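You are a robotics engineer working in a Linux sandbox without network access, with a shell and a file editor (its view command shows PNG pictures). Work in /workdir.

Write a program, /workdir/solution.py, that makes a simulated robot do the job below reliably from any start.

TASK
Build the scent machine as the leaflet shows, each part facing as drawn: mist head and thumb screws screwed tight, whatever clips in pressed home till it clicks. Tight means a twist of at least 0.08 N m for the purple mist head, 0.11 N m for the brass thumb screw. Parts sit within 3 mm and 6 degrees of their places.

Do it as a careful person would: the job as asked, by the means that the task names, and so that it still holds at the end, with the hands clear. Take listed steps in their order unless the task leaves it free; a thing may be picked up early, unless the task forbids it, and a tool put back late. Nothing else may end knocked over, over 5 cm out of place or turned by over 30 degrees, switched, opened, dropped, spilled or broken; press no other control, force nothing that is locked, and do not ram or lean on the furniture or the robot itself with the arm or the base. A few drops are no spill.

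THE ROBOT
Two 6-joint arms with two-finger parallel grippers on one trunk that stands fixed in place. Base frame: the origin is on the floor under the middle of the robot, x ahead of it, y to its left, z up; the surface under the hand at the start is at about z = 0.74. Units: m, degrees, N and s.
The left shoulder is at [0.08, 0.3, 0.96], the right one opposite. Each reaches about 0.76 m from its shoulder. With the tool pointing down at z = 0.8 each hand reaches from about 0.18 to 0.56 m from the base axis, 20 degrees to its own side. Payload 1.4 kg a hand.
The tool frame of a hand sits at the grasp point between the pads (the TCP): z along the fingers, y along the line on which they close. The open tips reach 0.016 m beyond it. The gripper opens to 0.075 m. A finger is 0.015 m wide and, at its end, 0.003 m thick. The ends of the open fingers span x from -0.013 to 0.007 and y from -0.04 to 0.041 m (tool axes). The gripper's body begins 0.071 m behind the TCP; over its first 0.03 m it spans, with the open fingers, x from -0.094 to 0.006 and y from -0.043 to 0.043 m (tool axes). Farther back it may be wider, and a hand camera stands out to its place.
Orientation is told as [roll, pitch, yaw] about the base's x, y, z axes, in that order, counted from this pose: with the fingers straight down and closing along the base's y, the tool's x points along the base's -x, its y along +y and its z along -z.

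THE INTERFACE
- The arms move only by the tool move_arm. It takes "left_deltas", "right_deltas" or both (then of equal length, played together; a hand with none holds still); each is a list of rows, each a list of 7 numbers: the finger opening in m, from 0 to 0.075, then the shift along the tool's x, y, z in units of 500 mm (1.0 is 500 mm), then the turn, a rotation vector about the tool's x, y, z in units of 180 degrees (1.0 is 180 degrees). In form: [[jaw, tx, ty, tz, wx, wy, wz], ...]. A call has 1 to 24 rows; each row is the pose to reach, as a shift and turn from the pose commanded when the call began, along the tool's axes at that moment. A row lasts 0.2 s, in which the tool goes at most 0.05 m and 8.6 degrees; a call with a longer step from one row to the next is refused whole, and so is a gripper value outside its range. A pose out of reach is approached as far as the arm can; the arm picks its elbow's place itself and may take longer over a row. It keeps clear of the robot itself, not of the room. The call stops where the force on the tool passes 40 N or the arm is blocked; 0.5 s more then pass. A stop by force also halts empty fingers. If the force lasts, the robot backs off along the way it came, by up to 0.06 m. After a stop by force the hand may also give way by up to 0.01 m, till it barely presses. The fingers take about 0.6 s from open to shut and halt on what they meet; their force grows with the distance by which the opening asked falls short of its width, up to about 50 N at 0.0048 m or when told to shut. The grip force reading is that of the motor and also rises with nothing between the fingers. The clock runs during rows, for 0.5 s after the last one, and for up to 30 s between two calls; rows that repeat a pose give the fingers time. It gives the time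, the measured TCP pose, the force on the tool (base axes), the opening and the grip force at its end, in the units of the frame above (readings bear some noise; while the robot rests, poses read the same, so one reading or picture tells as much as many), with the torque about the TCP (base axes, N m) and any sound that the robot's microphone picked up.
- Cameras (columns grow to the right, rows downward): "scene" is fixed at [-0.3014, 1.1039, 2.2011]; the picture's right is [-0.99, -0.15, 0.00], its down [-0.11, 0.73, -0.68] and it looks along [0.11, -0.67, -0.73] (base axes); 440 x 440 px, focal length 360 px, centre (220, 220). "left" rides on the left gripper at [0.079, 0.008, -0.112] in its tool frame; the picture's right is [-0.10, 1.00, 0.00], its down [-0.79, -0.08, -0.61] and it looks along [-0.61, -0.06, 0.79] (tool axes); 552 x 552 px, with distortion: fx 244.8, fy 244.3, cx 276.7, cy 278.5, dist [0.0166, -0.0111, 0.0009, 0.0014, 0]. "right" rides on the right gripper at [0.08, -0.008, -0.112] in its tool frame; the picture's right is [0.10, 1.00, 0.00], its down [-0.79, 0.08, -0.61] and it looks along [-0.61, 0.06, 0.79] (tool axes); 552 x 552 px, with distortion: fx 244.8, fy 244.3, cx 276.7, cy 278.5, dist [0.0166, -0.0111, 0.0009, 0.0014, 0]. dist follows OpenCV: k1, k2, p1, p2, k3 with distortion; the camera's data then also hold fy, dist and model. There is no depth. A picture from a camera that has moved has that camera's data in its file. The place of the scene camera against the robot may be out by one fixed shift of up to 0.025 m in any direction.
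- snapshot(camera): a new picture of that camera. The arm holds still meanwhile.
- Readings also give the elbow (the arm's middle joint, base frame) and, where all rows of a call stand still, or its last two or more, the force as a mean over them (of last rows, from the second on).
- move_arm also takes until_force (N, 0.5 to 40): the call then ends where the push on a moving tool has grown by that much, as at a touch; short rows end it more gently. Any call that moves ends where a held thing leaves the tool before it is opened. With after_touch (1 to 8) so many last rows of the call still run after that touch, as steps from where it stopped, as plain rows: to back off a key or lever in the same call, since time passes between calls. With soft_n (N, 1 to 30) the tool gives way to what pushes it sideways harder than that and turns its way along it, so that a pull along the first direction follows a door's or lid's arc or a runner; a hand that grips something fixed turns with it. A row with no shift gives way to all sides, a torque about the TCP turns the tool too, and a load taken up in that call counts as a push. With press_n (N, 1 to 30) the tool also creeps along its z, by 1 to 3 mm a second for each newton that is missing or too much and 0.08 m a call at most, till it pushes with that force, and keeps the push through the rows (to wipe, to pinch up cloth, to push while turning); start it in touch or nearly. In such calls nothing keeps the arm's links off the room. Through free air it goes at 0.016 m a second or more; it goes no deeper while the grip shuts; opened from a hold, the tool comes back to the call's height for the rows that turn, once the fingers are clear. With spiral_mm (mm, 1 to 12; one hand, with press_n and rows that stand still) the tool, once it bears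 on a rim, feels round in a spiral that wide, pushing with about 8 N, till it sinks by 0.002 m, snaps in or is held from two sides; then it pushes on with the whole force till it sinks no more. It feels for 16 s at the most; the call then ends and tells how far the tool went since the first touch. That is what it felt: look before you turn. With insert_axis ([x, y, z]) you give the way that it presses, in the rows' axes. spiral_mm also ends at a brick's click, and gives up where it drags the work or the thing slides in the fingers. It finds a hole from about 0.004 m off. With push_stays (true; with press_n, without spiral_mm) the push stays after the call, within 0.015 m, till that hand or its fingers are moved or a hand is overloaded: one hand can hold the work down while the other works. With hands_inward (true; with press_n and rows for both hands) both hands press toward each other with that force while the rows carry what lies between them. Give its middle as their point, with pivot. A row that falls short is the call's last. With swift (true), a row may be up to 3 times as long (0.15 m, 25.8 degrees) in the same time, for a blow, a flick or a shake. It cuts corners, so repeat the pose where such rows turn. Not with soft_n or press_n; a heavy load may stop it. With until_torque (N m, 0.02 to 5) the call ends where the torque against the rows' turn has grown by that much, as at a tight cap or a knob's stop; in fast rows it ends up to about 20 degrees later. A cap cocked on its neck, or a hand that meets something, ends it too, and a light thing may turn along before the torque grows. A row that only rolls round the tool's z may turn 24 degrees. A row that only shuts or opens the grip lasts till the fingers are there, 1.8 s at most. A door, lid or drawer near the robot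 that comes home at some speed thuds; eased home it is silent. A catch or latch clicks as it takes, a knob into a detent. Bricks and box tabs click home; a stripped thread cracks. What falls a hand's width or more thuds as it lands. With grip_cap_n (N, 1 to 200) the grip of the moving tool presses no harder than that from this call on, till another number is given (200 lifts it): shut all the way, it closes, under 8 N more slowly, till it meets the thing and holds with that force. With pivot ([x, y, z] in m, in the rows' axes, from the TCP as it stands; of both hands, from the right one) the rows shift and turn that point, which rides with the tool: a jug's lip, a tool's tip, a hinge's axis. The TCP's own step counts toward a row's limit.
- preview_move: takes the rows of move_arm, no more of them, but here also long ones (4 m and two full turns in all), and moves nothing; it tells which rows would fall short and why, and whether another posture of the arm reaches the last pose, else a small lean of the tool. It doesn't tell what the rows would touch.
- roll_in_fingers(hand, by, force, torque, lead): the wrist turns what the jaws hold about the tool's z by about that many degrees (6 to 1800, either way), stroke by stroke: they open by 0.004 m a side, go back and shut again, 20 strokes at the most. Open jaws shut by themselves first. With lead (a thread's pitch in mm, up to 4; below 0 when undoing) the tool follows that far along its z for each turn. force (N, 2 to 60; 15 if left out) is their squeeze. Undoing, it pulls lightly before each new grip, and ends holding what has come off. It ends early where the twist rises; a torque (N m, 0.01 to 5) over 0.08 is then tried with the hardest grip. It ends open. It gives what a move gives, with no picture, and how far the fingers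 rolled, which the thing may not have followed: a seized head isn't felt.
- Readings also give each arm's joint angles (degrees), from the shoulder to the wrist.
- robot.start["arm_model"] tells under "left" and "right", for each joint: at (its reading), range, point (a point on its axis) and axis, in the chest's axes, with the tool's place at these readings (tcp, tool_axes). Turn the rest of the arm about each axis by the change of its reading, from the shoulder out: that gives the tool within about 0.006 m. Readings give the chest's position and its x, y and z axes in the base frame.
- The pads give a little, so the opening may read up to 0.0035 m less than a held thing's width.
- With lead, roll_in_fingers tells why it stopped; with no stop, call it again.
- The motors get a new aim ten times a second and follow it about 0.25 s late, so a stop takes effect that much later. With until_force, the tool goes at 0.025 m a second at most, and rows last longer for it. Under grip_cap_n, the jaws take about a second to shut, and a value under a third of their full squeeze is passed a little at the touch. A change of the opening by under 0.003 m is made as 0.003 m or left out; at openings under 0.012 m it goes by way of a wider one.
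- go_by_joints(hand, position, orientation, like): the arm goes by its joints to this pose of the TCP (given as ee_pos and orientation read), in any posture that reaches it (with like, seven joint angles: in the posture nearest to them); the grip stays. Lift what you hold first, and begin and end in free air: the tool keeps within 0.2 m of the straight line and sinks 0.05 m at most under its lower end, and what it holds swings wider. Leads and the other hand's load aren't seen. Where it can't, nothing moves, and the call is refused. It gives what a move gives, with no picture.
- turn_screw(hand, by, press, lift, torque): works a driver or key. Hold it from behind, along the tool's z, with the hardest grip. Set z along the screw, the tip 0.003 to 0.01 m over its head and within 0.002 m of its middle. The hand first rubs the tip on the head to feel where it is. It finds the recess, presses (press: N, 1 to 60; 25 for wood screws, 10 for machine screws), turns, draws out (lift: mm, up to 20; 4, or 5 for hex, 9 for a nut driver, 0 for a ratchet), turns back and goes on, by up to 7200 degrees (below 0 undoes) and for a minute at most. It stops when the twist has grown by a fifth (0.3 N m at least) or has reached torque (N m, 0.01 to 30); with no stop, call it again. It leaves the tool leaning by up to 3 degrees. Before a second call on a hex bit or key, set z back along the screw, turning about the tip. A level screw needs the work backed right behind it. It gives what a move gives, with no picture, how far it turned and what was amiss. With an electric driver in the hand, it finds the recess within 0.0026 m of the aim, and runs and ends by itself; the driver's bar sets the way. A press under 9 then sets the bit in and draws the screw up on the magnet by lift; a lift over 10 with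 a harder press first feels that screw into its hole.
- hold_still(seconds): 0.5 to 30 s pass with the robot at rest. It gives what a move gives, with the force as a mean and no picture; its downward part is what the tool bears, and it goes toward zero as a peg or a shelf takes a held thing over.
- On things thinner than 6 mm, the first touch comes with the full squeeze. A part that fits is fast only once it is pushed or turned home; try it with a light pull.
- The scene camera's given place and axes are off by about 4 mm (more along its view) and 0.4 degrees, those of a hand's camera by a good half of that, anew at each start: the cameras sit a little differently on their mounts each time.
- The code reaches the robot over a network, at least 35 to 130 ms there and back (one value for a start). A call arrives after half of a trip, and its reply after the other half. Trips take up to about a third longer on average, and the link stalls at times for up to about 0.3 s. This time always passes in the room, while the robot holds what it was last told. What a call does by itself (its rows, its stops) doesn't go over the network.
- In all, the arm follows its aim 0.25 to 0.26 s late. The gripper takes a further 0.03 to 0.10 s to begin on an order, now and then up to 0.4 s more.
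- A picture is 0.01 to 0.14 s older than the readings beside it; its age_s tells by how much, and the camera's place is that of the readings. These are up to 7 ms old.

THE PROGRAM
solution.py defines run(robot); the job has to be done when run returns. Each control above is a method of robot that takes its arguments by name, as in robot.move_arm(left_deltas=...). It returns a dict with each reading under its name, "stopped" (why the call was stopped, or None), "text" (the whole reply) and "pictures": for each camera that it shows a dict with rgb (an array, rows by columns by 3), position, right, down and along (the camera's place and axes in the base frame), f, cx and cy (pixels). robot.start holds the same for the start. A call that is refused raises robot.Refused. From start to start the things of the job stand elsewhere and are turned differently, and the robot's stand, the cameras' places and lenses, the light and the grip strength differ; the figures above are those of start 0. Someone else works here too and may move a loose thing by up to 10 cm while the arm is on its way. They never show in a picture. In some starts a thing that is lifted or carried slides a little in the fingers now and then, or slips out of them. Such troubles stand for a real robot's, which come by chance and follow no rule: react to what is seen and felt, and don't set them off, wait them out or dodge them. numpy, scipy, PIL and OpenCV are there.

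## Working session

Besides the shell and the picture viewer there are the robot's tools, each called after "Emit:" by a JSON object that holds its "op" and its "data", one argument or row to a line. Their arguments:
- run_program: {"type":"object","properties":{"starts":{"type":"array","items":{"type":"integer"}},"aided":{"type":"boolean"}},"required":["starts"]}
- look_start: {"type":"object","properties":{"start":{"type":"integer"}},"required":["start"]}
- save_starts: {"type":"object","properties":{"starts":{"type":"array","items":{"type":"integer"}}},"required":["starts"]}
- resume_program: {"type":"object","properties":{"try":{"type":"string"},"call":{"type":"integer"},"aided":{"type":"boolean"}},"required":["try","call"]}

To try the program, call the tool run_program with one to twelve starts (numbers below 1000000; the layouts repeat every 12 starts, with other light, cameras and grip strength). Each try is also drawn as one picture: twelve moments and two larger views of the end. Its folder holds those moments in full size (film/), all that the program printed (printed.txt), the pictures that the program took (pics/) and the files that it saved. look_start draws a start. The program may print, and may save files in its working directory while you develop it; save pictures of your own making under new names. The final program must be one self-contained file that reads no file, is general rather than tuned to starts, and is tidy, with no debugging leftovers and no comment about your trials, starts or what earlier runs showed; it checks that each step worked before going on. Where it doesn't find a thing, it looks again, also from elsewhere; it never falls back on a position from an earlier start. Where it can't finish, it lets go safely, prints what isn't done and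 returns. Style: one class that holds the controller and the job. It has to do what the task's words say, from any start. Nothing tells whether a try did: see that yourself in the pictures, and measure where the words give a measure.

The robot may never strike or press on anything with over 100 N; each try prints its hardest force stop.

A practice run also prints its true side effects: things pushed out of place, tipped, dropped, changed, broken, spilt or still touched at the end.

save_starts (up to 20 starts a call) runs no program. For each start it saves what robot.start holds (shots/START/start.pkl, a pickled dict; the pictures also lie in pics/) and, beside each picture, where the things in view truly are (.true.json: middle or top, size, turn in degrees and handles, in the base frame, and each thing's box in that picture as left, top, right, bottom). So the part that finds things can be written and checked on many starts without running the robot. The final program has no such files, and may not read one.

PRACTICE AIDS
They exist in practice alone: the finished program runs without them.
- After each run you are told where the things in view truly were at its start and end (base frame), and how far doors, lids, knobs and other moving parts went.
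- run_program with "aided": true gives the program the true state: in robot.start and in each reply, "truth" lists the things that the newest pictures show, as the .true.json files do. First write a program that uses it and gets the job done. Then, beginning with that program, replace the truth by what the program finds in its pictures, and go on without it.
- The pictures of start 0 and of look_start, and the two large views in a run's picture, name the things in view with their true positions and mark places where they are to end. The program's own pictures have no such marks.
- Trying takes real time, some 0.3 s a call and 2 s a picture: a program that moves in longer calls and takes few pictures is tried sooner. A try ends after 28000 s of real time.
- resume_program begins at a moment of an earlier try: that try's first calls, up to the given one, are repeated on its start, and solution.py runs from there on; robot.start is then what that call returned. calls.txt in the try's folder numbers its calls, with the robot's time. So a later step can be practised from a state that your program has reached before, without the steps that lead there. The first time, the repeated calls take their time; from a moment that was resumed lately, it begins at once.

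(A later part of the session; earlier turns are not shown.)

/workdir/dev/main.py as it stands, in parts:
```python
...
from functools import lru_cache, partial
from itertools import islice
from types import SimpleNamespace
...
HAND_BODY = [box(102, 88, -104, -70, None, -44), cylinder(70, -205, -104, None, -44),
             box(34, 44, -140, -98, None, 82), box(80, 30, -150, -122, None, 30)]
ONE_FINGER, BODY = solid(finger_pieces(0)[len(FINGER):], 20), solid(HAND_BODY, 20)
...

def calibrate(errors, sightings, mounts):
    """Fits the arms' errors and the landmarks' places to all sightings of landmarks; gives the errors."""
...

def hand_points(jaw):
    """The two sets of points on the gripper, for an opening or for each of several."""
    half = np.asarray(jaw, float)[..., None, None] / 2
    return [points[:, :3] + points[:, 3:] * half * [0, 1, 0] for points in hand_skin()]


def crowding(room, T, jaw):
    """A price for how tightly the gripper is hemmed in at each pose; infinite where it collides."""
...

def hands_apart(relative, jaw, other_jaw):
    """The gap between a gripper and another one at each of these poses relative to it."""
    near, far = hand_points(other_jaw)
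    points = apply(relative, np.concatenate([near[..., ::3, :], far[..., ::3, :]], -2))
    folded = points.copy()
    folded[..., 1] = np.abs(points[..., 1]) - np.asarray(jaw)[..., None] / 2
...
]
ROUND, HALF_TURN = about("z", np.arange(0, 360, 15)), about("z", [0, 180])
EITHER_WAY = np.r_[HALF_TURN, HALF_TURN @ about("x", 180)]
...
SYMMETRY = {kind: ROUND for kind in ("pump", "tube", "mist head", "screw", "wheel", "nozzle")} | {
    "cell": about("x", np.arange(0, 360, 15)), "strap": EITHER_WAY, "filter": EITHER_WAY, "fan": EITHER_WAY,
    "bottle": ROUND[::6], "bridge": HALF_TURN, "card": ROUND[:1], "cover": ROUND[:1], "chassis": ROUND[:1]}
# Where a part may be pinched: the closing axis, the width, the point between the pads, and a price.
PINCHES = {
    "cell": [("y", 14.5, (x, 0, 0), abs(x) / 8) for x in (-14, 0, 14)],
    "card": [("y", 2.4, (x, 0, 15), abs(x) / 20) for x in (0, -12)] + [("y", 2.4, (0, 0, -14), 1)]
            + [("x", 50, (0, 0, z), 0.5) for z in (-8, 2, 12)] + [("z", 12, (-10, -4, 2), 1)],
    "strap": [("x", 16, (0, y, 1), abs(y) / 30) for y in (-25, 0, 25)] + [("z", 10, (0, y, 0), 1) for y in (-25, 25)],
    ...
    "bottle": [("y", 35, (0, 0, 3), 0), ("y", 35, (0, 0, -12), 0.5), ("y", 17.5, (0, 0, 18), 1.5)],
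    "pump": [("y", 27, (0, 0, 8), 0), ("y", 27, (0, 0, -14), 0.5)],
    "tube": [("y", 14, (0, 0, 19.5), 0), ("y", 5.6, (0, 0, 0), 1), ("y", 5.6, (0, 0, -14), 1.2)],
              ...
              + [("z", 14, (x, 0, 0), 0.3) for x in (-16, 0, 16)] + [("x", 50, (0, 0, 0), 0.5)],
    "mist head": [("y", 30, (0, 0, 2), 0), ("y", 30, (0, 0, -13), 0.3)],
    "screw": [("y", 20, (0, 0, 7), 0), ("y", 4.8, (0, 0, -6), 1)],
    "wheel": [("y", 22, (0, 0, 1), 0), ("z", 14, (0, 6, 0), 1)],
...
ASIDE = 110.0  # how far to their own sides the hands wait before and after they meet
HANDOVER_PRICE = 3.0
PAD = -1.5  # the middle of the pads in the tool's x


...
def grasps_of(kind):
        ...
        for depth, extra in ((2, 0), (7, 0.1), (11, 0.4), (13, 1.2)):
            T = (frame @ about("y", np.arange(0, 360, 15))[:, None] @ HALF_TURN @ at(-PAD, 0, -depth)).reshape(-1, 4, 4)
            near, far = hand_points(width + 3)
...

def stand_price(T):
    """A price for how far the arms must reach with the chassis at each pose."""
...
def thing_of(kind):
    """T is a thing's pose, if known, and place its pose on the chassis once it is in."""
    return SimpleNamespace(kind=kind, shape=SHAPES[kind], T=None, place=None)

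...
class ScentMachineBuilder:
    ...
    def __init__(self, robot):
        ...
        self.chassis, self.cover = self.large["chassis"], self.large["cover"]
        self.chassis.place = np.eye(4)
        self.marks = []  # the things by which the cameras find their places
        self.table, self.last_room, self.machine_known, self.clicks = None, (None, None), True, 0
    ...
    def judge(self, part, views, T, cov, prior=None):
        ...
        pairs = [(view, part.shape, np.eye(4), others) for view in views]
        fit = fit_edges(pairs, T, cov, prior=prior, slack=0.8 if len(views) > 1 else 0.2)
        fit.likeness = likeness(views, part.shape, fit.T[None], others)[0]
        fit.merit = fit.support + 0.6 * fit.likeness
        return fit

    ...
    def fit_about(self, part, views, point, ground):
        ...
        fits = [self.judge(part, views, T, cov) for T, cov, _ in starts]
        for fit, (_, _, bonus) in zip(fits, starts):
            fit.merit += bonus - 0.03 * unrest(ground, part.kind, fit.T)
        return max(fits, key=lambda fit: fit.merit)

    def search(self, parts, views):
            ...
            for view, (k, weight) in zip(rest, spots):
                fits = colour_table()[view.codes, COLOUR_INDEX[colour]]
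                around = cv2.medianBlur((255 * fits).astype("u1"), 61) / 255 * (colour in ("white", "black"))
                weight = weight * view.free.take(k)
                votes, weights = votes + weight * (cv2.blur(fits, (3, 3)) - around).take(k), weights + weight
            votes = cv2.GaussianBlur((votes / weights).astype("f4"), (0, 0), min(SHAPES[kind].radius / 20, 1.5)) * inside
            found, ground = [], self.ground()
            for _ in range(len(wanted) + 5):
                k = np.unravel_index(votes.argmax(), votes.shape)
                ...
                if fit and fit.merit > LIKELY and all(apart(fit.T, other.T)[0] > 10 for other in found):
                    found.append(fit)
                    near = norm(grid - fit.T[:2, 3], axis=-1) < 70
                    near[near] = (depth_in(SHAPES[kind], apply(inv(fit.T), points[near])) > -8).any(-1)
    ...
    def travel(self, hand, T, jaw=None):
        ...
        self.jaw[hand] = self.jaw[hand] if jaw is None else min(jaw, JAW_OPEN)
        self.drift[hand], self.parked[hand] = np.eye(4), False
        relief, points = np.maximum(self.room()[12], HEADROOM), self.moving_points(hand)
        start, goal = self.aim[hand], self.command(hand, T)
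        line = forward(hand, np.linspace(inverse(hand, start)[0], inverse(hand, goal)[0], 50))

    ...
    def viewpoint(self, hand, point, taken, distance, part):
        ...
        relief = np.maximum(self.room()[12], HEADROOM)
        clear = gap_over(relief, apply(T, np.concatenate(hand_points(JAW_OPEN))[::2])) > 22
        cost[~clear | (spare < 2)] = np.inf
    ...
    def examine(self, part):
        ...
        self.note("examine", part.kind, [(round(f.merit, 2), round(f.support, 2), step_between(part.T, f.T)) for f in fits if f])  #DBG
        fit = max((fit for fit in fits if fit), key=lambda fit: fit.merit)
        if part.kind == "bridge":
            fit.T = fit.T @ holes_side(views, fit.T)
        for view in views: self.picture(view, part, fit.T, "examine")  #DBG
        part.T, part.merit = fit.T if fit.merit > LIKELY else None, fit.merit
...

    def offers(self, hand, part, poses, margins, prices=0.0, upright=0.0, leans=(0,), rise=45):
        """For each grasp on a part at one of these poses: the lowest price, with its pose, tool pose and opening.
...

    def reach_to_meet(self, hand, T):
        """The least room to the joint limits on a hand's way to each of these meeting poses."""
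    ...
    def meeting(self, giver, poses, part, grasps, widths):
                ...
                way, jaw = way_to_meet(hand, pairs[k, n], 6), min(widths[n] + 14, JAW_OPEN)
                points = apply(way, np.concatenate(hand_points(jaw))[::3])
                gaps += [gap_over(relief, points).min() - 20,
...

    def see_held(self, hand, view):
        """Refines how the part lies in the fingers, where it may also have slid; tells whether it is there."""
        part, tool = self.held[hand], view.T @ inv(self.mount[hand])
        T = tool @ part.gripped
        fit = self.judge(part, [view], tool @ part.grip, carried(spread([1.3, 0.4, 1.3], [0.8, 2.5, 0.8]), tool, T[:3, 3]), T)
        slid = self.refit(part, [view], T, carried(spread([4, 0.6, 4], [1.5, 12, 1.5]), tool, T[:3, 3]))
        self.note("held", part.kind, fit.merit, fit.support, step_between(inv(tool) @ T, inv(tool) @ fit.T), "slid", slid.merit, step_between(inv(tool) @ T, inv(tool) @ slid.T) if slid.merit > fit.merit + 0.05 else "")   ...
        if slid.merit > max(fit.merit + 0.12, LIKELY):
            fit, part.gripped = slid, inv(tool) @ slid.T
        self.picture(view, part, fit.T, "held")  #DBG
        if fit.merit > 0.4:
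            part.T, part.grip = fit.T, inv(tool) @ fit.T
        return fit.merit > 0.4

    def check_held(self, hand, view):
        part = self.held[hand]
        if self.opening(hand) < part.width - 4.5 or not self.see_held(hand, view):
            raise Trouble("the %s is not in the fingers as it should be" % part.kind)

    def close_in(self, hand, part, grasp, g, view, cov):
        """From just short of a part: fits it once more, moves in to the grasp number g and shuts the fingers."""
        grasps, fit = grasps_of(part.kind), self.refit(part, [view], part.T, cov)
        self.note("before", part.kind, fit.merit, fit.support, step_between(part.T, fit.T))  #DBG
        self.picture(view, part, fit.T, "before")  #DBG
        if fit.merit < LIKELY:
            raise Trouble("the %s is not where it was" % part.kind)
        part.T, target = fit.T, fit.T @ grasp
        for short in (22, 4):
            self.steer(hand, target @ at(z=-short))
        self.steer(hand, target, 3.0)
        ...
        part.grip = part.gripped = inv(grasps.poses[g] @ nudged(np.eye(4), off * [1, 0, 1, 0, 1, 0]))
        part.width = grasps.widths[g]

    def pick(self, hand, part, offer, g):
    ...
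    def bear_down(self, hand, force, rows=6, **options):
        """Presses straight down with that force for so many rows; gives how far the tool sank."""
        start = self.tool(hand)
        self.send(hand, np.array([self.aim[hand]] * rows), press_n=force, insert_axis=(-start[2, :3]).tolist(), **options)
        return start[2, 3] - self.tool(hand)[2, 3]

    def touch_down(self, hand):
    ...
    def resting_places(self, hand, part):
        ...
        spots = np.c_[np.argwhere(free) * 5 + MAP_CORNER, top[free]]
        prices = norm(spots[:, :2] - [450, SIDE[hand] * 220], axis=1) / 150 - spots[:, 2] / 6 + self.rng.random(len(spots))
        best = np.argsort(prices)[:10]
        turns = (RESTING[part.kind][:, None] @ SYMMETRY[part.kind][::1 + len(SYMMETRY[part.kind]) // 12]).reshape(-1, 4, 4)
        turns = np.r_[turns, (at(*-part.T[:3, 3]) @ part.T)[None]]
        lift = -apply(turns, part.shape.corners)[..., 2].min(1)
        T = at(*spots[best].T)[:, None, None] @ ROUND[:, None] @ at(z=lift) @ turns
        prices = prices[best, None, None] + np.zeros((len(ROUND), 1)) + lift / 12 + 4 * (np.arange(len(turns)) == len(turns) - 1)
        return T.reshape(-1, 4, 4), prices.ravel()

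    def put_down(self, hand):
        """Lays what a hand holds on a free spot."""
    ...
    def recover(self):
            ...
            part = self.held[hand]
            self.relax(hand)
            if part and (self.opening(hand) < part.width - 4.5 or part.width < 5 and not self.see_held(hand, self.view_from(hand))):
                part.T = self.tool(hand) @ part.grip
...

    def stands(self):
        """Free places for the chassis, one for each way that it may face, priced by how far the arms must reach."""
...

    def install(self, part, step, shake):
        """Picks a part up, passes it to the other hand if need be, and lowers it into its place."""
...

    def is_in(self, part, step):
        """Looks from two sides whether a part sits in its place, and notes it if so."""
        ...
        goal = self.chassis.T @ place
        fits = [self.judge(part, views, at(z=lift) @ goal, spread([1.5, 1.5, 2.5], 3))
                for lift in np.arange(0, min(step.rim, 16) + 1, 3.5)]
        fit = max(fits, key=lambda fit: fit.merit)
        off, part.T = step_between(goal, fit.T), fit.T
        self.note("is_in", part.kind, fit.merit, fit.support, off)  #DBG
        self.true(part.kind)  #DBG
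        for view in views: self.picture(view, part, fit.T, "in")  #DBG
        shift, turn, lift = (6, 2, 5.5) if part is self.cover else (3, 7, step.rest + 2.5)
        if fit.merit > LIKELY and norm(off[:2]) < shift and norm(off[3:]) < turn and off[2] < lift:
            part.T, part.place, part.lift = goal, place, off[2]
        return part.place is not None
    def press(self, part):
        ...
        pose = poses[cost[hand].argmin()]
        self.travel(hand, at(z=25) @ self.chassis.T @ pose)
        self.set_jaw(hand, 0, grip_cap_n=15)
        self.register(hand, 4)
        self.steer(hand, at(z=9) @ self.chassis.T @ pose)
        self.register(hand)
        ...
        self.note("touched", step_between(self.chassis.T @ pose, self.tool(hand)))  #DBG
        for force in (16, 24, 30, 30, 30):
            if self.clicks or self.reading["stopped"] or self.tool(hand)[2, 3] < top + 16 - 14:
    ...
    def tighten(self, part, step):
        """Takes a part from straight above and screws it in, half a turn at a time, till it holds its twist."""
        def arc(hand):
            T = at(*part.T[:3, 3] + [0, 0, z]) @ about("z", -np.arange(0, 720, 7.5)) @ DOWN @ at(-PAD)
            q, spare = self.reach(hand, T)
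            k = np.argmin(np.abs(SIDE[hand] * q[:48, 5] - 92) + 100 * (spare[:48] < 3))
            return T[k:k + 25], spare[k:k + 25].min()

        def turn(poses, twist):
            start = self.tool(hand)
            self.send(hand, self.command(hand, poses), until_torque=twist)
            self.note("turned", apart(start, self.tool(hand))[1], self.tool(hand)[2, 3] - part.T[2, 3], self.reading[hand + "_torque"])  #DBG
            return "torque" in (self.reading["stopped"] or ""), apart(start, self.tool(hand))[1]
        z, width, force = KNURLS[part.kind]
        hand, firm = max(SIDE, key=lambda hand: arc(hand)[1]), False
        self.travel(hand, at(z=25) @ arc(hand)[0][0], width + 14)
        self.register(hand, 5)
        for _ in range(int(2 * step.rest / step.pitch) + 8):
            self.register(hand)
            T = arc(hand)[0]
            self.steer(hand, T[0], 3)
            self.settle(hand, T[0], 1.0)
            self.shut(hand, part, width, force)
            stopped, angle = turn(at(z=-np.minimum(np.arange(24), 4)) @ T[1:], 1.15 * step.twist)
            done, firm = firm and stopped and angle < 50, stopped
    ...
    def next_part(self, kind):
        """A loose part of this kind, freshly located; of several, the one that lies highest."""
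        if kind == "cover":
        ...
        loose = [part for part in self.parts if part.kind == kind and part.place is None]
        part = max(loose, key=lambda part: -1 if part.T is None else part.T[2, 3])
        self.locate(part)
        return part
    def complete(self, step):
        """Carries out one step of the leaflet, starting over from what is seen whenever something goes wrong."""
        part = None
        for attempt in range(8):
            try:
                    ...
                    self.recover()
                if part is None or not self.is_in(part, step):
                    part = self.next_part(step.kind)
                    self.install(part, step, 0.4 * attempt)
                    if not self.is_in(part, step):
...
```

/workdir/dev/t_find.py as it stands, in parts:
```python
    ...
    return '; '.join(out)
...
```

```bash
cd /workdir; cp -r src /tmp/src_039; cat > dev/ed.py <<'E'
"""sub(file, old, new): exact unique replacement in src/; span(file, start, end, new): replaces from start up to (not including) end"""
import glob
def path(f): return glob.glob('/workdir/src/%s*.py'%f)[0]
def sub(f,a,b):
    s=open(path(f)).read();assert s.count(a)==1,(f,s.count(a),a[:70]);open(path(f),'w').write(s.replace(a,b))
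def span(f,a,z,b):
    s=open(path(f)).read();assert s.count(a)==1,(f,s.count(a),a[:70]);i=s.index(a);j=s.index(z,i+1) if z else len(s);open(path(f),'w').write(s[:i]+b+s[j:])
E
cd dev; python3 - <<'E'
from ed import *
# ---- shapes
sub('b','''             box(34, 44, -140, -98, None, 82), box(80, 30, -150, -122, None, 30)]''',
'''             box(80, 30, -150, -122, None, 30), *placed(at(79, 0, -112) @ about("y", -37.7), [box(26, 44, -26, 2, None)])]''')
# ---- search helpers
sub('d','''def calibrate(errors''','''def neck_side(views, T):
    """The turn about its body that brings the bottle's model at T to have its neck where the views show it."""
    body, neck, _ = SHAPES["bottle"].pieces
    turns = at(z=-5) @ np.r_[about("x", [0, 90, 180, 270]), about("y", [90, 270])] @ at(z=5)
    points, scores = apply(T @ turns, skin([neck], 3)), 0.06 * (T @ turns)[:, 2, 2]
    for view in views:
        pixels = project(view, points)[0]
        beside = pick_pixels(view.free > outline_mask(view, [body], T, 1), pixels)
        scores += (beside * (colour_table()[pick_pixels(view.codes, pixels), COLOUR_INDEX["brown"]] - 0.5)).mean(1)
    return turns[scores.argmax()]


def right_way_up(kind, views, T):
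    """A part's pose, put right by its small features where its outline fits in several ways."""
    side = {"bridge": holes_side, "bottle": neck_side}.get(kind)
    return T @ side(views, T) if side else T


def signs_of(kind, view):
    """How much each pixel suggests a part: by its colour or, as the nozzle mirrors all around it, by a dark hole."""
    colour = main_colour(SHAPES[kind])
    fits = colour_table()[view.codes, COLOUR_INDEX[colour]]
    signs = cv2.blur(fits, (3, 3))
    if colour in ("white", "black"):
        signs -= cv2.medianBlur((255 * fits).astype("u1"), 61) / 255
    if kind == "nozzle":
        grey, lines = view.image.min(2).astype("f4") / 64, (np.ones((1, 13)), np.ones((13, 1)), np.eye(9), np.eye(9)[::-1])
        filled = np.min([cv2.morphologyEx(grey, cv2.MORPH_CLOSE, line.astype("u1")) for line in lines], 0)
        signs = 0.25 * signs + cv2.dilate(np.clip((filled - grey) / 50, 0, 1), np.ones((5, 5)))
    return signs


def calibrate(errors''')
span('n','''                fits = colour_table()[view.codes, COLOUR_INDEX[colour]]''','''            found, ground = [], self.ground()''',
'''                weight = weight * view.free.take(k)
                votes, weights = votes + weight * signs_of(kind, view).take(k), weights + weight
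            blur = 0.3 if kind == "nozzle" else min(SHAPES[kind].radius / 20, 1.5)
            votes = cv2.GaussianBlur((votes / weights).astype("f4"), (0, 0), blur) * inside
''')
sub('n','''        for fit, (_, _, bonus) in zip(fits, starts):
            fit.merit += bonus - 0.03 * unrest(ground, part.kind, fit.T)
        return max(fits, key=lambda fit: fit.merit)
''','''        for fit in fits:
            fit.merit -= 0.03 * unrest(ground, part.kind, fit.T)
        return fits[np.argmax([fit.merit + bonus for fit, (_, _, bonus) in zip(fits, starts)])]
''')
sub('n','''        fit = fit_edges(pairs, T, cov, prior=prior, slack=0.8 if len(views) > 1 else 0.2)
''','''        fit = fit_edges(pairs, T, cov, prior=prior, slack=0.2 if views[0].T is views[-1].T else 0.8)
''')
sub('n','''        fit.merit = fit.support + 0.6 * fit.likeness
''','''        fit.merit = fit.support + min(0.6 * fit.likeness, 0.6 * fit.support + 0.1)
''')
sub('n','''                    found.append(fit)
''','''                    fit.T = right_way_up(kind, shown, fit.T)
                    found.append(fit)
''')
span('p','''        fit = max((fit for fit in fits if fit), key=lambda fit: fit.merit)''','''        for view in views: self.picture(view, part, fit.T, "examine")''',
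'''        fit = fits[1] if fits[1] and fits[1].merit > fits[0].merit - 0.04 else fits[0]
        fit.T = right_way_up(part.kind, [without(view, self.others(part)) for view in views] if colour == "brown" else views, fit.T)
''')
# ---- crowding
span('e','def crowding(','def hands_apart','''def crowding(room, T, jaw, give=0.0):
    """A price for how tightly the gripper is hemmed in at each pose; infinite where it collides.

    give: by how much the fingertips may be aimed into what lies under them, as the arm is soft.
    """
    price, jaw = np.full(len(T), np.inf), np.broadcast_to(jaw, len(T))
    left = np.flatnonzero(gap_over(room[1], apply(T, hand_points(jaw, 9)[0])) > -give)
    near, far = (apply(T[left], points) for points in hand_points(jaw[left]))
    for fine, coarse, gap, cost in ((1, 5, 0.5 - give, 3), (1, 5, 0.5, 1.5), (3, 8, 0.5, 0.5), (6, 12, 0.5, 0)):
        free = (gap_over(room[fine], near) >= gap) & (gap_over(room[coarse], far) >= coarse / 2)
        left, near, far = left[free], near[free], far[free]
        price[left] = cost
    return price


''')
sub('e','''def hand_points(jaw):
    """The two sets of points on the gripper, for an opening or for each of several."""''','''def hand_points(jaw, every=1):
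    """The two sets of points on the gripper, for an opening or for each of several."""''')
sub('e','''[points[:, :3] + points[:, 3:] * half * [0, 1, 0] for points in hand_skin()]''','''[points[::every, :3] + points[::every, 3:] * half * [0, 1, 0] for points in hand_skin()]''')
sub('e','''    near, far = hand_points(other_jaw)
    points = apply(relative, np.concatenate([near[..., ::3, :], far[..., ::3, :]], -2))
''','''    points = apply(relative, np.concatenate(hand_points(other_jaw, 3), -2))
''')
# ---- grasps
sub('f','''ROUND, HALF_TURN = about("z", np.arange(0, 360, 15)), about("z", [0, 180])''','''ALL_ROUND = np.arange(0, 360, 10)
ROUND, HALF_TURN = about("z", ALL_ROUND), about("z", [0, 180])''')
sub('f','''about("x", np.arange(0, 360, 15)), "strap"''','''about("x", ALL_ROUND), "strap"''')
sub('f','ROUND[::6]','ROUND[::9]')
sub('f','''about("y", np.arange(0, 360, 15))[:, None]''','''about("y", ALL_ROUND)[:, None]''')
sub('f','''for x in (-14, 0, 14)],
    "card": [("y", 2.4, (x, 0, 15), abs(x) / 20) for x in (0, -12)] + [("y", 2.4, (0, 0, -14), 1)]
            + [("x", 50, (0, 0, z), 0.5) for z in (-8, 2, 12)] + [("z", 12, (-10, -4, 2), 1)],''','''for x in (-14, 0, 14)] + [("x", 49.5, (0, 0, 0), 1.5)],
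    "card": [("y", 2.4, (x, 0, 15), abs(x) / 20) for x in (-14, 0, 14)] + [("y", 2.4, (0, 0, -14), 1)]
            + [("x", 50, (0, 0, z), 0.5) for z in (-8, 2, 12)] + [("z", 38, (x, 0, 0), 1) for x in (-14, 0, 14)]
            + [("z", 12, (-10, -4, 2), 1.5)],''')
sub('f','''("y", 30, (0, 0, -13), 0.3)],''','''("y", 30, (0, 0, -13), 0.3), ("z", 47.4, (0, 0, 0), 2)],''')
sub('f','''("y", 4.8, (0, 0, -6), 1)],''','''("y", 4.8, (0, 0, -6), 1), ("z", 11, (0, 7, 6.5), 1.5)],''')
sub('f','''("y", 27, (0, 0, -14), 0.5)],''','''("y", 27, (0, 0, -14), 0.5), ("z", 50, (0, 0, 0), 2)],''')
span('f','def stand_price',None,'''def stand_price(T, sides):
    """A price for how far the arms must reach with the chassis at each pose; sides: the hand nearest to each kind."""
    price = 0.0
    for step in STEPS:
        far = {hand: norm((T @ step.place)[..., :2, 3] - [SHOULDER_X, s * SHOULDER_Y], axis=-1) for hand, s in SIDE.items()}
        nearer = np.minimum(*far.values())
        direct, passed = ((np.maximum(way - 440, 0) / 90) ** 2 for way in (far[sides[step.kind]], nearer))
        price += np.minimum(direct, passed + 1.5) + 40 * step.twist * (np.maximum(nearer - 445, 0) / 30) ** 2
    return price


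def beside_chassis(T, part):
    """The gap between a part and the chassis at each pose."""
    return (np.abs(apply(inv(T) @ part.T, part.shape.corners)[..., :2]) - [115, 67.5]).max(-1).min(-1)
''')
span('q','    def offers(','    def reach_to_meet','''    def offers(self, hand, part, poses, margins, prices=0.0, upright=0.0, askew=((0, 0),), rise=45, give=0.0):
        """For each grasp on a part at one of these poses: the lowest price, with its pose, tool pose and opening.

        margins: the room beside each pad and its price. askew: by how much the fingers may lean
        and swivel against the part, which turns into line as they shut.
        """
        grasps, room, (lean, swivel) = grasps_of(part.kind), self.room(part), np.transpose(askew)
        T = poses[:, None, None] @ grasps.poses @ (at(z=8 - np.abs(lean) / 6) @ about("x", lean))[:, None]
        T[..., :3, :3] = about("z", swivel)[:, None, :3, :3] @ T[..., :3, :3]
        T = (T @ at(z=-8)).reshape(-1, len(grasps.poses), 4, 4)
        prices = (np.ones(len(poses)) * prices)[:, None] + np.abs(lean) / 6 + np.abs(swivel) / 8
        cost = self.strain(hand, T, rise) + prices.reshape(-1, 1) + upright * slope(-T[..., :3, 2]) / 45
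        angle = np.radians(np.tile(np.abs(swivel), len(poses)))[:, None]
        widths, every = (grasps.widths + 14 * np.sin(angle)) / np.cos(angle), np.arange(len(grasps.poses))
        best = SimpleNamespace(cost=every + np.inf, row=every * 0, jaw=every * 0.0)
        for row in np.argsort(cost, 0)[:np.isfinite(cost).sum(0).max()]:
            for margin, extra in margins:
                g = np.flatnonzero(cost[row, every] + extra < best.cost - 0.1)
                jaw = np.minimum(widths[row[g], g] + 2 * margin, JAW_OPEN)
                total = cost[row[g], g] + extra + crowding(room, T[row[g], g], jaw, give)
                free = np.isfinite(total)
                total[free] += crowding(room, T[row[g], g][free] @ at(z=-APPROACH), jaw[free])
                better = total < best.cost[g]
                g = g[better]
                best.cost[g], best.row[g], best.jaw[g] = total[better], row[g], jaw[better]
        best.pose, best.tool = poses[best.row // len(askew)], T[best.row, every]
        return best

    def ways_to_take(self, part, bold):
        """Each hand's offers for a part where it lies; bold ones come closer to other things, and askew."""
        turns, light = SYMMETRY[part.kind], part.kind not in HEAVY
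        leans = (0, -12, 12) if light and len(turns) <= 4 else (0,)
        swivels = (0, -15, 15, -30, 30) if light and bold else (0,)
        margins = [(8, 0), (4, 0.8)] + [(2.5, 2.5)] * bold
        return {hand: self.offers(hand, part, part.T @ turns, margins, askew=list(product(leans, swivels)), give=3 * bold)
                for hand in SIDE}

''')
sub('a','from itertools import islice','from itertools import islice, product')
sub('q','''np.concatenate(hand_points(jaw))[::3])''','''np.concatenate(hand_points(jaw, 3)))''')
sub('o','''np.concatenate(hand_points(JAW_OPEN))[::2])''','''np.concatenate(hand_points(JAW_OPEN, 2)))''')
# ---- held part
span('q','    def see_held(','    def check_held','''    def see_held(self, hand, view):
        """Refines how the part lies in the fingers, where it may also have slid; tells whether it is there."""
        def fit_with(earlier, slid):
            views = [SimpleNamespace(**dict(vars(v), T=view.T)) for v in earlier] + [view]
            if slid:
                return self.refit(part, views, T, carried(spread([4, 0.6, 4], [1.5, 12, 1.5]), tool, T[:3, 3]))
            cov = carried(spread([1.3, 0.4, 1.3], [0.8, 2.5, 0.8]), tool, T[:3, 3])
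            return self.judge(part, views, tool @ part.grip, cov, T)

        part, tool = self.held[hand], view.T @ inv(self.mount[hand])
        T = tool @ part.gripped
        doubt = fit_with([], True).merit > fit_with([], False).merit + 0.07
        if doubt:  # a second picture, against another background
            self.play(hand, at(z=[12, 24]) @ self.aim[hand])
            part.views = [self.view_from(hand)]
            self.play(hand, at(z=[-12, -24]) @ self.aim[hand])
        fit = fit_with(part.views[-2:], False)
        slid = fit_with(part.views, True) if doubt else fit
        self.note("held", part.kind, fit.merit, fit.support, step_between(inv(tool) @ T, inv(tool) @ fit.T), *(("slid", slid.merit, step_between(inv(tool) @ T, inv(tool) @ slid.T)) if doubt else ()))  #DBG
        if slid.merit > max(fit.merit + 0.07, LIKELY):
            fit, part.gripped = slid, inv(tool) @ slid.T
        self.picture(view, part, fit.T, "held")  #DBG
        part.views.append(view)
        if fit.merit > 0.4:
            part.grip = inv(tool) @ fit.T
        part.T = tool @ part.grip
        return fit.merit > 0.4

''')
sub('q','''        part.width = grasps.widths[g]
''','''        part.width, part.views = grasps.widths[g], []
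''')
sub('o','''        self.drift[hand], self.parked[hand] = np.eye(4), False
''','''        self.drift[hand], self.parked[hand] = np.eye(4), False
        if self.held[hand]:
            self.held[hand].views = []
''')
sub('q','''        start = self.tool(hand)
        self.send(hand, np.array([self.aim[hand]] * rows), press_n''','''        start = self.tool(hand)
        if self.held[hand]:
            self.held[hand].views = []
        self.send(hand, np.array([self.aim[hand]] * rows), press_n''')
# ---- resting places, stand
span('q','''        prices = norm(spots[:, :2] - [450''','''    def put_down''','''        prices = norm(spots[:, :2] - [450, SIDE[hand] * 220], axis=1) / 150 - spots[:, 2] / 6 + self.rng.random(len(spots))
        prices += 10 * (np.abs(apply(inv(self.stand), spots)[:, :2]) < [175, 125]).all(1)
        best, alike = np.argsort(prices)[:10], SYMMETRY[part.kind][::1 + len(SYMMETRY[part.kind]) // 16]
        turns = np.r_[(RESTING[part.kind][:, None] @ alike).reshape(-1, 4, 4), (at(*-part.T[:3, 3]) @ part.T)[None]]
        lift = -apply(turns, part.shape.corners)[..., 2].min(1)
        T = at(*spots[best].T)[:, None, None] @ ROUND[::2, None] @ at(z=lift) @ turns
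        rank = np.r_[np.arange(len(turns) - 1) // len(alike), 5]
        return T.reshape(-1, 4, 4), np.broadcast_to(prices[best, None, None] + lift / 12 + rank, T.shape[:3]).ravel()

''')
span('q','    def stands(self)',None,'''    def stands(self, sides):
        """Places for the chassis, one for each way that it may face, priced by reach and by the parts in the way."""
        x, y, yaw = np.mgrid[370:560:10, -200:201:10, -180:180:15].reshape(3, -1, 24).transpose(0, 2, 1)
        T = at(x, y) @ about("z", yaw)
        price, rim = stand_price(T, sides), skin([box(230, 135, 0, 0.1, None)], 20)
        taken, inland = self.room(self.chassis, *self.parts)[12], distance_transform_edt(self.table)
        for k in range(len(T)):
            points = apply(T[k], rim)
            edge = height(inland, points).min(1)
            price[k] += np.where((height(taken, points).max(1) == 0) & (edge > 8), np.maximum(2 - edge / 25, 0), np.inf)
            for part in self.others(*self.large.values()):
                price[k] += np.interp(beside_chassis(T[k], part), (ELBOW_ROOM, ELBOW_ROOM + 1, 70), (5, 1.5, 0))
        k = np.arange(len(T)), price.argmin(1)
        return T[k], price[k]

    def set_aside(self, part):
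        """Takes a loose part in any way and lays it on a free spot."""
        self.locate(part)
        here, prices = self.ways_to_take(part, True), grasps_of(part.kind).prices
        hand = min(SIDE, key=lambda hand: (prices + here[hand].cost).min())
        if not np.isfinite(here[hand].cost.min()):
            raise Trouble("there is no way to take the " + part.kind)
        self.pick(hand, part, here[hand], (prices + here[hand].cost).argmin())
        self.put_down(hand)

    def plan_stand(self):
        """The cheapest way to bring the chassis to where both arms reach it well; None if it may stay."""
        chassis, plans = self.chassis, []
        sides = {thing.kind: "left" if thing.T is None or thing.T[1, 3] > chassis.T[1, 3] else "right"
                 for thing in (*self.parts, self.cover)}
        stands, prices = self.stands(sides)
        self.note("stand", stand_price(chassis.T, sides), prices.min())  #DBG
        for hand in SIDE if stand_price(chassis.T, sides) > prices.min() + 2 else ():
            here = self.offers(hand, chassis, chassis.T[None], [(9, 0)])
            there = self.offers(hand, chassis, stands, [(6, 0)], 2 * prices)
            total = grasps_of("chassis").prices + here.cost + there.cost
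            g = total.argmin()
            if np.isfinite(total[g]):
                plans.append(SimpleNamespace(cost=total[g], hand=hand, here=here, g=g, stand=there.pose[g]))
        return min(plans, key=lambda plan: plan.cost, default=None)

    def bring_chassis(self):
        """Moves the chassis within easy reach, once the parts that lie in its way are set aside."""
        chassis = self.chassis
        for _ in range(3):
            plan = self.plan_stand()
            if plan is None:
                return
            hand, self.stand = plan.hand, plan.stand
            self.note("plan", plan.cost, hand, plan.g, step_between(np.eye(4), plan.stand))  #DBG
            for part in self.others(*self.large.values()):
                if beside_chassis(plan.stand, part) < ELBOW_ROOM:
                    self.set_aside(part)
            self.machine_known = False
            self.pick(hand, chassis, plan.here, plan.g)
            self.travel(hand, at(z=20) @ plan.stand @ inv(chassis.grip))
            self.touch_down(hand)
            self.let_go(hand, chassis.width + 14)
            self.move_machine(levelled(chassis.T, 0))
            self.register(hand, 6)
            self.machine_known = True
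''')
sub('f','HANDOVER_PRICE = 3.0\n','HANDOVER_PRICE = 3.0\nELBOW_ROOM = 24.0  # parts nearer than this to where the chassis is to stand are set aside first\n')
sub('m','''        self.chassis.place = np.eye(4)
''','''        self.chassis.place, self.stand = np.eye(4), np.eye(4)
''')
sub('m','''return SimpleNamespace(kind=kind, shape=SHAPES[kind], T=None, place=None)''','''return SimpleNamespace(kind=kind, shape=SHAPES[kind], T=None, place=None, tries=0)''')
# ---- job
span('r','    def install(','    def is_in(','''    def plan_install(self, part, step, shake):
        """The cheapest way to get a part into its place: the hand that takes it, its grasp and the hand that sets it.

        The last is None where the part can only be taken up, to be laid down and taken anew.
        """
        grasps, turns, lifts = grasps_of(part.kind), SYMMETRY[part.kind], np.unique([0, step.drop])
        prices = grasps.prices + shake * self.rng.random(len(grasps.prices))
        goals = (at(z=lifts)[:, None] @ self.chassis.T @ step.place @ turns).reshape(-1, 4, 4)
        early = np.repeat(lifts > 0, len(turns)) * (0.3 + 1.5 * step.clips)
        there = {hand: self.offers(hand, part, goals, [(4, 0), (2, 0.5)], early, 1 + 10 * step.twist, rise=step.rim + 38)
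                 for hand in SIDE}
        for bold in (False, True):
            here, plans = self.ways_to_take(part, bold), []
            for hand in SIDE:
                first, direct = prices + here[hand].cost, prices + here[hand].cost + there[hand].cost
                plans += [(direct.min(), hand, direct.argmin(), hand), (first.min() + 12, hand, first.argmin(), None)]
            for hand in SIDE if part.kind not in HEAVY else ():
                first, second = prices + here[hand].cost, prices + there[OTHER[hand]].cost
                if first.min() + second.min() + HANDOVER_PRICE < min(plan[0] for plan in plans):
                    passing = self.plan_handover(hand, part, grasps, first, second)
                    if passing:
                        plans.append((passing.cost + HANDOVER_PRICE, hand, passing.first, OTHER[hand]))
            cost, hand, g, placer = min(plans, key=lambda plan: plan[0])
            if cost < 8:
                break
        self.note("plan", part.kind, cost, "bold" * bold, hand, placer, grasps.widths[g], grasps.poses[g][:3, 3], "tilts", slope(-here[hand].tool[g][:3, 2]), slope(-there[hand].tool[g][:3, 2]), [round(p[0], 1) for p in plans])  #DBG
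        return SimpleNamespace(cost=cost, hand=hand, g=g, placer=placer, here=here[hand], there=there.get(placer),
                               prices=prices, stand=self.chassis.T)

    def install(self, part, step, shake):
        """Picks a part up, passes it to the other hand if need be, and lowers it into its place."""
        plan = self.plan_install(part, step, shake)
        hand, g, there = plan.hand, plan.g, plan.there
        if not np.isfinite(plan.cost):
            raise Trouble("there is no way to take the " + part.kind)
        if part is self.cover and there:
            self.travel(hand, at(z=45) @ there.tool[g], JAW_OPEN)
            self.register(hand, 5)
            self.register(hand)
        self.pick(hand, part, plan.here, g)
        if there is None:
            raise Trouble("the %s has to be taken in another way" % part.kind)
        if plan.placer != hand:
            g = self.hand_over(hand, part, plan.prices + there.cost)
        place = inv(plan.stand) @ there.pose[g]
        place[2, 3] = step.place[2, 3]
        self.seat(plan.placer, part, step, place, there.jaw[g])

    def seat(self, hand, part, step, place, jaw):
        """Brings the held part over its place on the chassis, feels it in, pushes it home if it clips and lets go."""
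        def over(lift):
            return at(z=lift) @ self.chassis.T @ place @ inv(part.grip)

        def look(doubt):
            self.check_held(hand, self.view_from(hand) if part is self.cover else self.register(hand, doubt))

        def fits_at(lift):
            T = over(lift)[None]
            return np.isfinite(self.strain(hand, T, step.rim) + crowding(self.room(), T, part.width))[0]

        self.travel(hand, over(step.rim + 32))
        look(5)
        aside, pushes = np.zeros(2), 0
        for attempt in range(5):
            if not fits_at(step.drop + 3):
                raise Trouble("the %s cannot be put in as it is held" % part.kind)
            self.steer(hand, over(step.rim + 9))
            for _ in range(2):
                look(1)
                self.settle(hand, at(*aside) @ over(step.rim + 4), 0.6, 6)
            self.true(part.kind)  #DBG
            went_in, grip = self.feel_in(hand, part, step), part.grip
            if went_in and step.clips and pushes < 2 and fits_at(1):
                went_in, pushes = self.push_home(hand), pushes + 1
            if went_in:
                self.let_go(hand, jaw)
                return
            self.relax(hand)
            self.slide(hand, at(z=step.rim + 20 - self.lift_of(hand, step)) @ self.tool(hand), 4.0)
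            look(4)
            # Where the rim has tipped the part in the fingers, the next try goes toward its lower side.
            tipped = step_between(self.tool(hand) @ grip, part.T)[3:5]
            aside = tipped[::-1] * [1, -1] if norm(tipped) > 4 else self.rng.normal(size=2) * (attempt > 0)
            aside = 1.2 * unit(aside)
        raise Trouble("the %s does not go in" % part.kind)

    def lift_of(self, hand, step):
        """How far the held part is above its place."""
        self.note("lift", step_between(self.chassis.T @ step.place, self.tool(hand) @ self.held[hand].grip)[:3])  #DBG
        return (self.tool(hand) @ self.held[hand].grip)[2, 3] - step.place[2, 3]

    def feel_in(self, hand, part, step):
        """Lowers the held part till it bears, and feels round where that is too soon; tells whether it went in."""
        low = max(step.rest, step.drop)
        for _ in range(3):
            for lower in (self.touch_down, partial(self.bear_down, force=6)):
                lower(hand)
                if self.clicks or self.lift_of(hand, step) < step.rest + 0.2 * min(step.rim - step.rest, 13):
                    return True
            self.bear_down(hand, 6, spiral_mm=5)
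            if not self.reading["stopped"]:
                return self.lift_of(hand, step) < low + 0.3 * min(step.rim - low, 13)
            if self.lift_of(hand, step) < low + 5:
                return True
        return False

    def push_home(self, hand):
        """Pushes down ever harder till there is a click, unless the tool slides off; tells whether it clicked."""
        sunk = 0.0
        for force in (16, 24, 30, 30):
            if self.clicks or sunk > 14:
                break
            sunk += self.bear_down(hand, force, 8)
            self.note("pushed", sunk)  #DBG
            if self.reading["stopped"]:
                break
        return self.clicks > 0

''')
span('r','''        fits = [self.judge(part, views, at(z=lift) @ goal''','''        off, part.T = step_between(goal, fit.T)''','''        fits = [self.judge(part, views, at(z=lift) @ goal, spread([1.5, 1.5, 2.5], 3))
                for lift in np.arange(0, min(step.rim, 16) + 1, 3.5)]
        if part is not self.cover:
            for tip in (12, 0), (-12, 0), (0, 12), (0, -12):
                fits.append(self.judge(part, views, nudged(goal, [0, 0, 5, *tip, 0]), spread(3, 5)))
                fits[-1].merit -= 0.04
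            fits.append(self.refit(part, views, at(z=4) @ goal, spread(3, 8)))
            fits[-1].merit -= 0.04
        fit = max(fits, key=lambda fit: fit.merit)
''')
sub('r','''        self.travel(hand, at(z=25) @ self.chassis.T @ pose)
        self.set_jaw(hand, 0, grip_cap_n=15)
''','''        self.set_jaw(hand, 0, grip_cap_n=15)
        self.travel(hand, at(z=25) @ self.chassis.T @ pose)
''')
span('r','''        for force in (16, 24, 30, 30, 30):''','''        self.relax(hand)
        self.slide(hand, at(z=25) @ self.tool(hand))''','''        if (self.tool(hand) - self.chassis.T @ pose)[2, 3] > -12:
            self.push_home(hand)
''')
span('r','''        def arc(hand):''','''        def turn(poses''','''        def arc(hand):
            T = at(*part.T[:3, 3] + [0, 0, z]) @ about("z", -np.arange(0, 720, 7.5)) @ DOWN @ at(-PAD)
            q, spare = self.reach(hand, T)
            runs = np.array([np.cumprod(spare[k:k + 25] > 4).sum() for k in range(48)])
            k = np.argmax(runs - np.abs(SIDE[hand] * q[:48, 5] - 92) / 1000)
            if runs[k] < 9:
                return T[:0], -np.inf
            return T[k:k + runs[k]], runs[k] + spare[k:k + runs[k]].min() / 100

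''')
sub('r','''        hand, firm = max(SIDE, key=lambda hand: arc(hand)[1]), False
        self.travel(hand, at(z=25) @ arc(hand)[0][0], width + 14)
        self.register(hand, 5)
        for _ in range(int(2 * step.rest / step.pitch) + 8):
            self.register(hand)
            T = arc(hand)[0]
''','''        hand, firm, done = max(SIDE, key=lambda hand: arc(hand)[1]), False, False
        T = arc(hand)[0]
        if not len(T):
            raise Trouble("the %s is too far off to be turned" % part.kind)
        self.travel(hand, at(z=25) @ T[0], width + 14)
        self.register(hand, 5)
        for _ in range(int(50 / len(T) * step.rest / step.pitch) + 8):
            self.register(hand)
            T = arc(hand)[0]
            if not len(T):
                break
''')
sub('r','''np.minimum(np.arange(24), 4)) @ T[1:]''','''np.minimum(np.arange(len(T) - 1), 4)) @ T[1:]''')
sub('r','''        """A loose part of this kind, freshly located; of several, the one that lies highest."""''','''        """A loose part of this kind, freshly located; of several, the least tried, and then the highest."""''')
sub('r','''        part = max(loose, key=lambda part: -1 if part.T is None else part.T[2, 3])
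''','''        part = min(loose, key=lambda part: (np.inf, 0) if part.T is None else (
            part.tries * (beside_chassis(self.chassis.T, part) > 0), -part.T[2, 3]))
        part.tries += 1
''')
sub('r','''        part = None
        for attempt in range(8):''','''        part, presses = None, 0
        for attempt in range(10):''')
sub('r','''                if part is None or not self.is_in(part, step):
                    part = self.next_part(step.kind)
''','''                if part and self.is_in(part, step) and presses > 1 and part.lift > 2:
                    part.place = None
                if part is None or part.place is None:
                    part, presses = self.next_part(step.kind), 0
''')
sub('r','''                    self.press(part)
''','''                    presses += 1
                    self.press(part)
''')
E
python3 build.py; cat > t_plan.py <<'E'
"""offline: plans the whole job on the found poses of each layout"""
from t_find import *
def found(n,again=False):
    b=stock(n);f=f'found{n}.pkl'
    if again or not os.path.exists(f):
        b.search(b.parts,b.views);print(n,report(b));pickle.dump([p.T for p in b.parts],open(f,'wb'))
    for p,T in zip(b.parts,pickle.load(open(f,'rb'))):p.T=T
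    b.chassis.place=np.eye(4);b.stand=np.eye(4);b.held=dict.fromkeys(SIDE);b.drift={h:np.eye(4) for h in SIDE};b.rng=np.random.default_rng(0);b.cover.tries=0
    return b
def plan_all(b):
    o=[];t=time.time();pl=b.plan_stand()
    if pl:
        aside=[p for p in b.others(*b.large.values()) if beside_chassis(pl.stand,p)<ELBOW_ROOM]
        o.append('stand %.0f %s aside %s'%(pl.cost,step_between(np.eye(4),pl.stand)[[0,1,5]].round(),[p.kind for p in aside]));b.stand=pl.stand
        for p in aside:
            P,c=b.resting_places('left' if p.T[1,3]>0 else 'right',p);p.T=P[c.argmin()]
        b.move_machine(pl.stand)
    for step in STEPS:
        L=[p for p in(*b.parts,b.cover) if p.kind==step.kind and p.place is None and p.T is not None]
        if not L:o.append(step.kind+' MISSING');continue
        p=max(L,key=lambda p:p.T[2,3]);pl=b.plan_install(p,step,0)
        o.append('%s %.1f%s'%(step.kind[:4],pl.cost,'' if pl.placer==pl.hand else 'H' if pl.placer else 'DOWN'))
        p.place=step.place;p.T=b.chassis.T@step.place
    return ' '.join(o)+' (%.0fs)'%(time.time()-t)
if __name__=='__main__':
    for n in sys.argv[1:]:
        if n!='again':print(n,plan_all(found(n,'again' in sys.argv)),flush=True)
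E
(python3 t_plan.py again 36 37 38 39 40 41 > /tmp/a.txt 2>&1 &  python3 t_plan.py again 42 43 44 45 46 47 > /tmp/b.txt 2>&1; wait); cat /tmp/a.txt /tmp/b.txt
```

```text
36 strap e13 tilt 1/0 sup 0.70 like 0.71; filter e7 tilt 0/0 sup 0.59 like 0.33; pump e1 tilt 1/0 sup 0.66 like 0.28; tube e7 tilt 88/75 sup 0.60 like 0.19; nozzle e1 tilt 1/0 sup 0.56 like 0.22
36 stand 11 [390. -90. -90.] aside [] cell 1.5 cell 3.6 cell 1.7 cell 4.4 card 11.3H stra 3.6 filt 0.0 fan 0.8 bott 1.2 pump 2.5 tube 4.3 brid 0.7 mist 3.6 cove 2.5 scre 3.9 scre 0.4 whee 0.8 nozz 2.7 (23s)
37 card e8 tilt 72/71 sup 0.52 like 0.57; filter MISSING [ 450. -378.   28.]; fan e2 tilt 93/0 sup 0.60 like 0.36; bottle e7 tilt 90/0 sup 0.68 like 0.58; pump e3 tilt 1/0 sup 0.62 like 0.27; tube MISSING [ 668. -293.   29.]; bridge e9 tilt 1/0 sup 0.65 like 0.42; mist head e4 tilt 103/90 sup 0.41 like 0.67; screw e6 tilt 1/0 sup 0.53 like 0.48; wheel e-1 tilt 1/0 sup 0.84 like 0.64; nozzle MISSING [503.  86.   9.]
37 stand 36 [ 430. -120.  -90.] aside [] cell 3.9 cell 5.1 cell 1.7 cell 5.4 card 12.0H stra 4.1 filter MISSING fan 3.7H bott 7.8 pump 0.6 tube MISSING brid 0.7 mist 4.8 cove 3.6 scre 0.4 scre 3.9 whee 2.7 nozzle MISSING (17s)
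38 tube MISSING [ 630. -180.   11.]; nozzle MISSING [483. 294.  15.]
38 stand 46 [450.  70.  90.] aside ['wheel'] cell 6.4H cell 4.0 cell 7.1H cell 17.1H card 10.9H stra 3.6 filt 1.5 fan 2.4 bott 1.9 pump 1.1 tube MISSING brid 4.6H mist 9.7H cove 13.3DOWN scre 5.3H scre 4.9 whee 0.4 nozzle MISSING (24s)
39 card e5 tilt 90/90 sup 0.39 like 0.61; wheel e-1 tilt 1/0 sup 0.56 like 0.53; nozzle e-1 tilt 74/0 sup 0.38 like 0.62
39 stand 11 [ 400. -100.  -90.] aside [] cell 2.0 cell 9.7 cell 6.1 cell 6.3H card 11.8H stra 3.6 filt 2.4 fan 10.7H bott 0.4 pump 3.1 tube 0.3 brid 2.9 mist 3.8 cove 2.2 scre 0.4 scre 0.4 whee 1.2 nozz 3.4 (20s)
40 cell e18 tilt 0/99 sup 0.77 like 0.69; filter e12 tilt 3/10 sup 0.47 like 0.24; fan MISSING [ 416. -397.   23.]; tube e6 tilt 1/0 sup 0.61 like 0.27; wheel e-1 tilt 0/0 sup 0.91 like 0.44; nozzle e3 tilt 1/0 sup 0.71 like 0.24
40 stand 24 [ 420. -120.  -90.] aside [] cell 2.6 cell 5.9 cell 1.7 cell 6.9 card 12.7H stra 4.2 filt 0.0 fan MISSING bott 0.1 pump 3.1 tube 0.3 brid 5.9 mist 5.0 cove 3.4 scre 1.0 scre 10.9H whee 2.3 nozz 5.5 (15s)
41 cell e59 tilt 0/9 sup 0.86 like 0.62; filter e1 tilt 93/0 sup 0.63 like 0.58; nozzle e1 tilt 1/0 sup 0.61 like 0.32
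41 stand 35 [ 430. -140.  -90.] aside ['mist head'] cell 7.9H cell 1.7 cell 1.9 cell 6.8H card 14.8DOWN stra 5.2 filt 3.8H fan 1.4 bott 0.9 pump 4.2 tube 1.1 brid 0.7 mist 2.1 cove 4.5 scre 3.2 scre 4.4 whee 2.7 nozz 0.7 (14s)
42 card e7 tilt 84/90 sup 0.48 like 0.32; filter e9 tilt 2/0 sup 0.53 like 0.31; pump e1 tilt 0/0 sup 0.65 like 0.23; nozzle e9 tilt 90/0 sup 0.38 like 0.59
42 stand 37 [440.  80.  90.] aside [] cell 9.0 cell 2.7 cell 4.3 cell 7.7H card 10.1H stra 5.5 filt 1.5 fan 2.4 bott 2.1 pump 1.4 tube 1.9 brid 8.4 mist 4.6H cove 13.3DOWN scre 0.4 scre 5.2 whee 1.2 nozz 10.9 (40s)
43 pump e2 tilt 180/0 sup 0.52 like 0.32
43 stand 46 [440.  20.  90.] aside ['cell'] cell 3.0 cell 7.2 cell 2.1 cell 13.0H card 11.1H stra 6.9 filt 0.8 fan 2.8 bott 2.0 pump 4.6H tube 1.1 brid 1.5 mist 4.0 cove 13.3DOWN scre 0.4 scre 4.3 whee 0.5 nozz 0.7 (28s)
44 filter e10 tilt 2/0 sup 0.58 like 0.34; pump e3 tilt 0/0 sup 0.60 like 0.17
44 stand 32 [430.  70.  90.] aside [] cell 3.3 cell 2.2 cell 6.4H cell 4.5 card 11.5H stra 3.5 filt 1.5 fan 1.7 bott 2.0 pump 0.7 tube 1.7 brid 4.9 mist 5.2H cove 13.3DOWN scre 3.0 scre 3.8 whee 0.9 nozz 0.4 (16s)
45 filter e10 tilt 0/0 sup 0.50 like 0.25; fan e1 tilt 1/0 sup 0.63 like 0.31; pump e1 tilt 180/0 sup 0.41 like 0.35
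45 stand 32 [ 430. -100.  -90.] aside [] cell 2.7 cell 4.4 cell 4.8 cell 6.1 card 18.7DOWN stra 5.4 filt 0.0 fan 3.0 bott 0.1 pump 5.9H tube 0.3 brid 1.5 mist 7.0H cove 3.4 scre 0.5 scre 0.4 whee 2.8 nozz 8.5 (22s)
46 filter MISSING [ 411. -374.   28.]; nozzle e233 tilt 68/0 sup 0.34 like 0.44
46 stand 16 [400. -80. -90.] aside [] cell 5.5 cell 7.4H cell 4.4 cell 3.7 card 12.0H stra 4.1 filter MISSING fan 0.0 bott 0.1 pump 0.6 tube 1.9 brid 2.0 mist 5.9H cove 2.5 scre 3.3 scre 0.4 whee 1.5 nozz 2.7 (15s)
47 filter e9 tilt 1/0 sup 0.54 like 0.35; pump e2 tilt 179/0 sup 0.48 like 0.23; tube e190 tilt 13/0 sup 0.60 like 0.43
47 stand 29 [430.  40.  90.] aside [] cell 2.7 cell 2.7 cell 10.0H cell 3.9 card 14.0DOWN stra 3.6 filt 0.8 fan 6.4H bott 2.0 pump 4.1H tube 1.1 brid 1.2 mist 4.8 cove 13.3DOWN scre 0.4 scre 3.8 whee 0.4 nozz 0.4 (19s)
```

```bash
cd /workdir/dev; cat > look3.py <<'E'
from t_plan import *
ims=[]
for a in sys.argv[1:]:
    n,kind=a.split(':');kind=kind.replace('_',' ');b=found(n);part=[p for p in b.parts if p.kind==kind][0]
    P=[p for k,p,y,t in b.truth if k==kind];P=P[0] if P else part.T[:3,3]
    V=b.seeing(P,b.views,part,3);V=(V*3)[:3]
    ims+=[crop(v,P,36,[(part.shape,part.T)] if part.T is not None and j==0 else [],200,label='%s d%.0f'%(a,norm(v.T[:3,3]-P))) for j,v in enumerate(V)]
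show(ims,9)
E
python3 look3.py 37:filter 46:filter 41:filter 43:pump 45:pump 47:pump 37:tube 38:tube 47:tube 37:fan 40:fan 37:bottle 37:nozzle 38:nozzle 46:nozzle 42:card 39:card 37:mist_head
```

```text
(no output)
```

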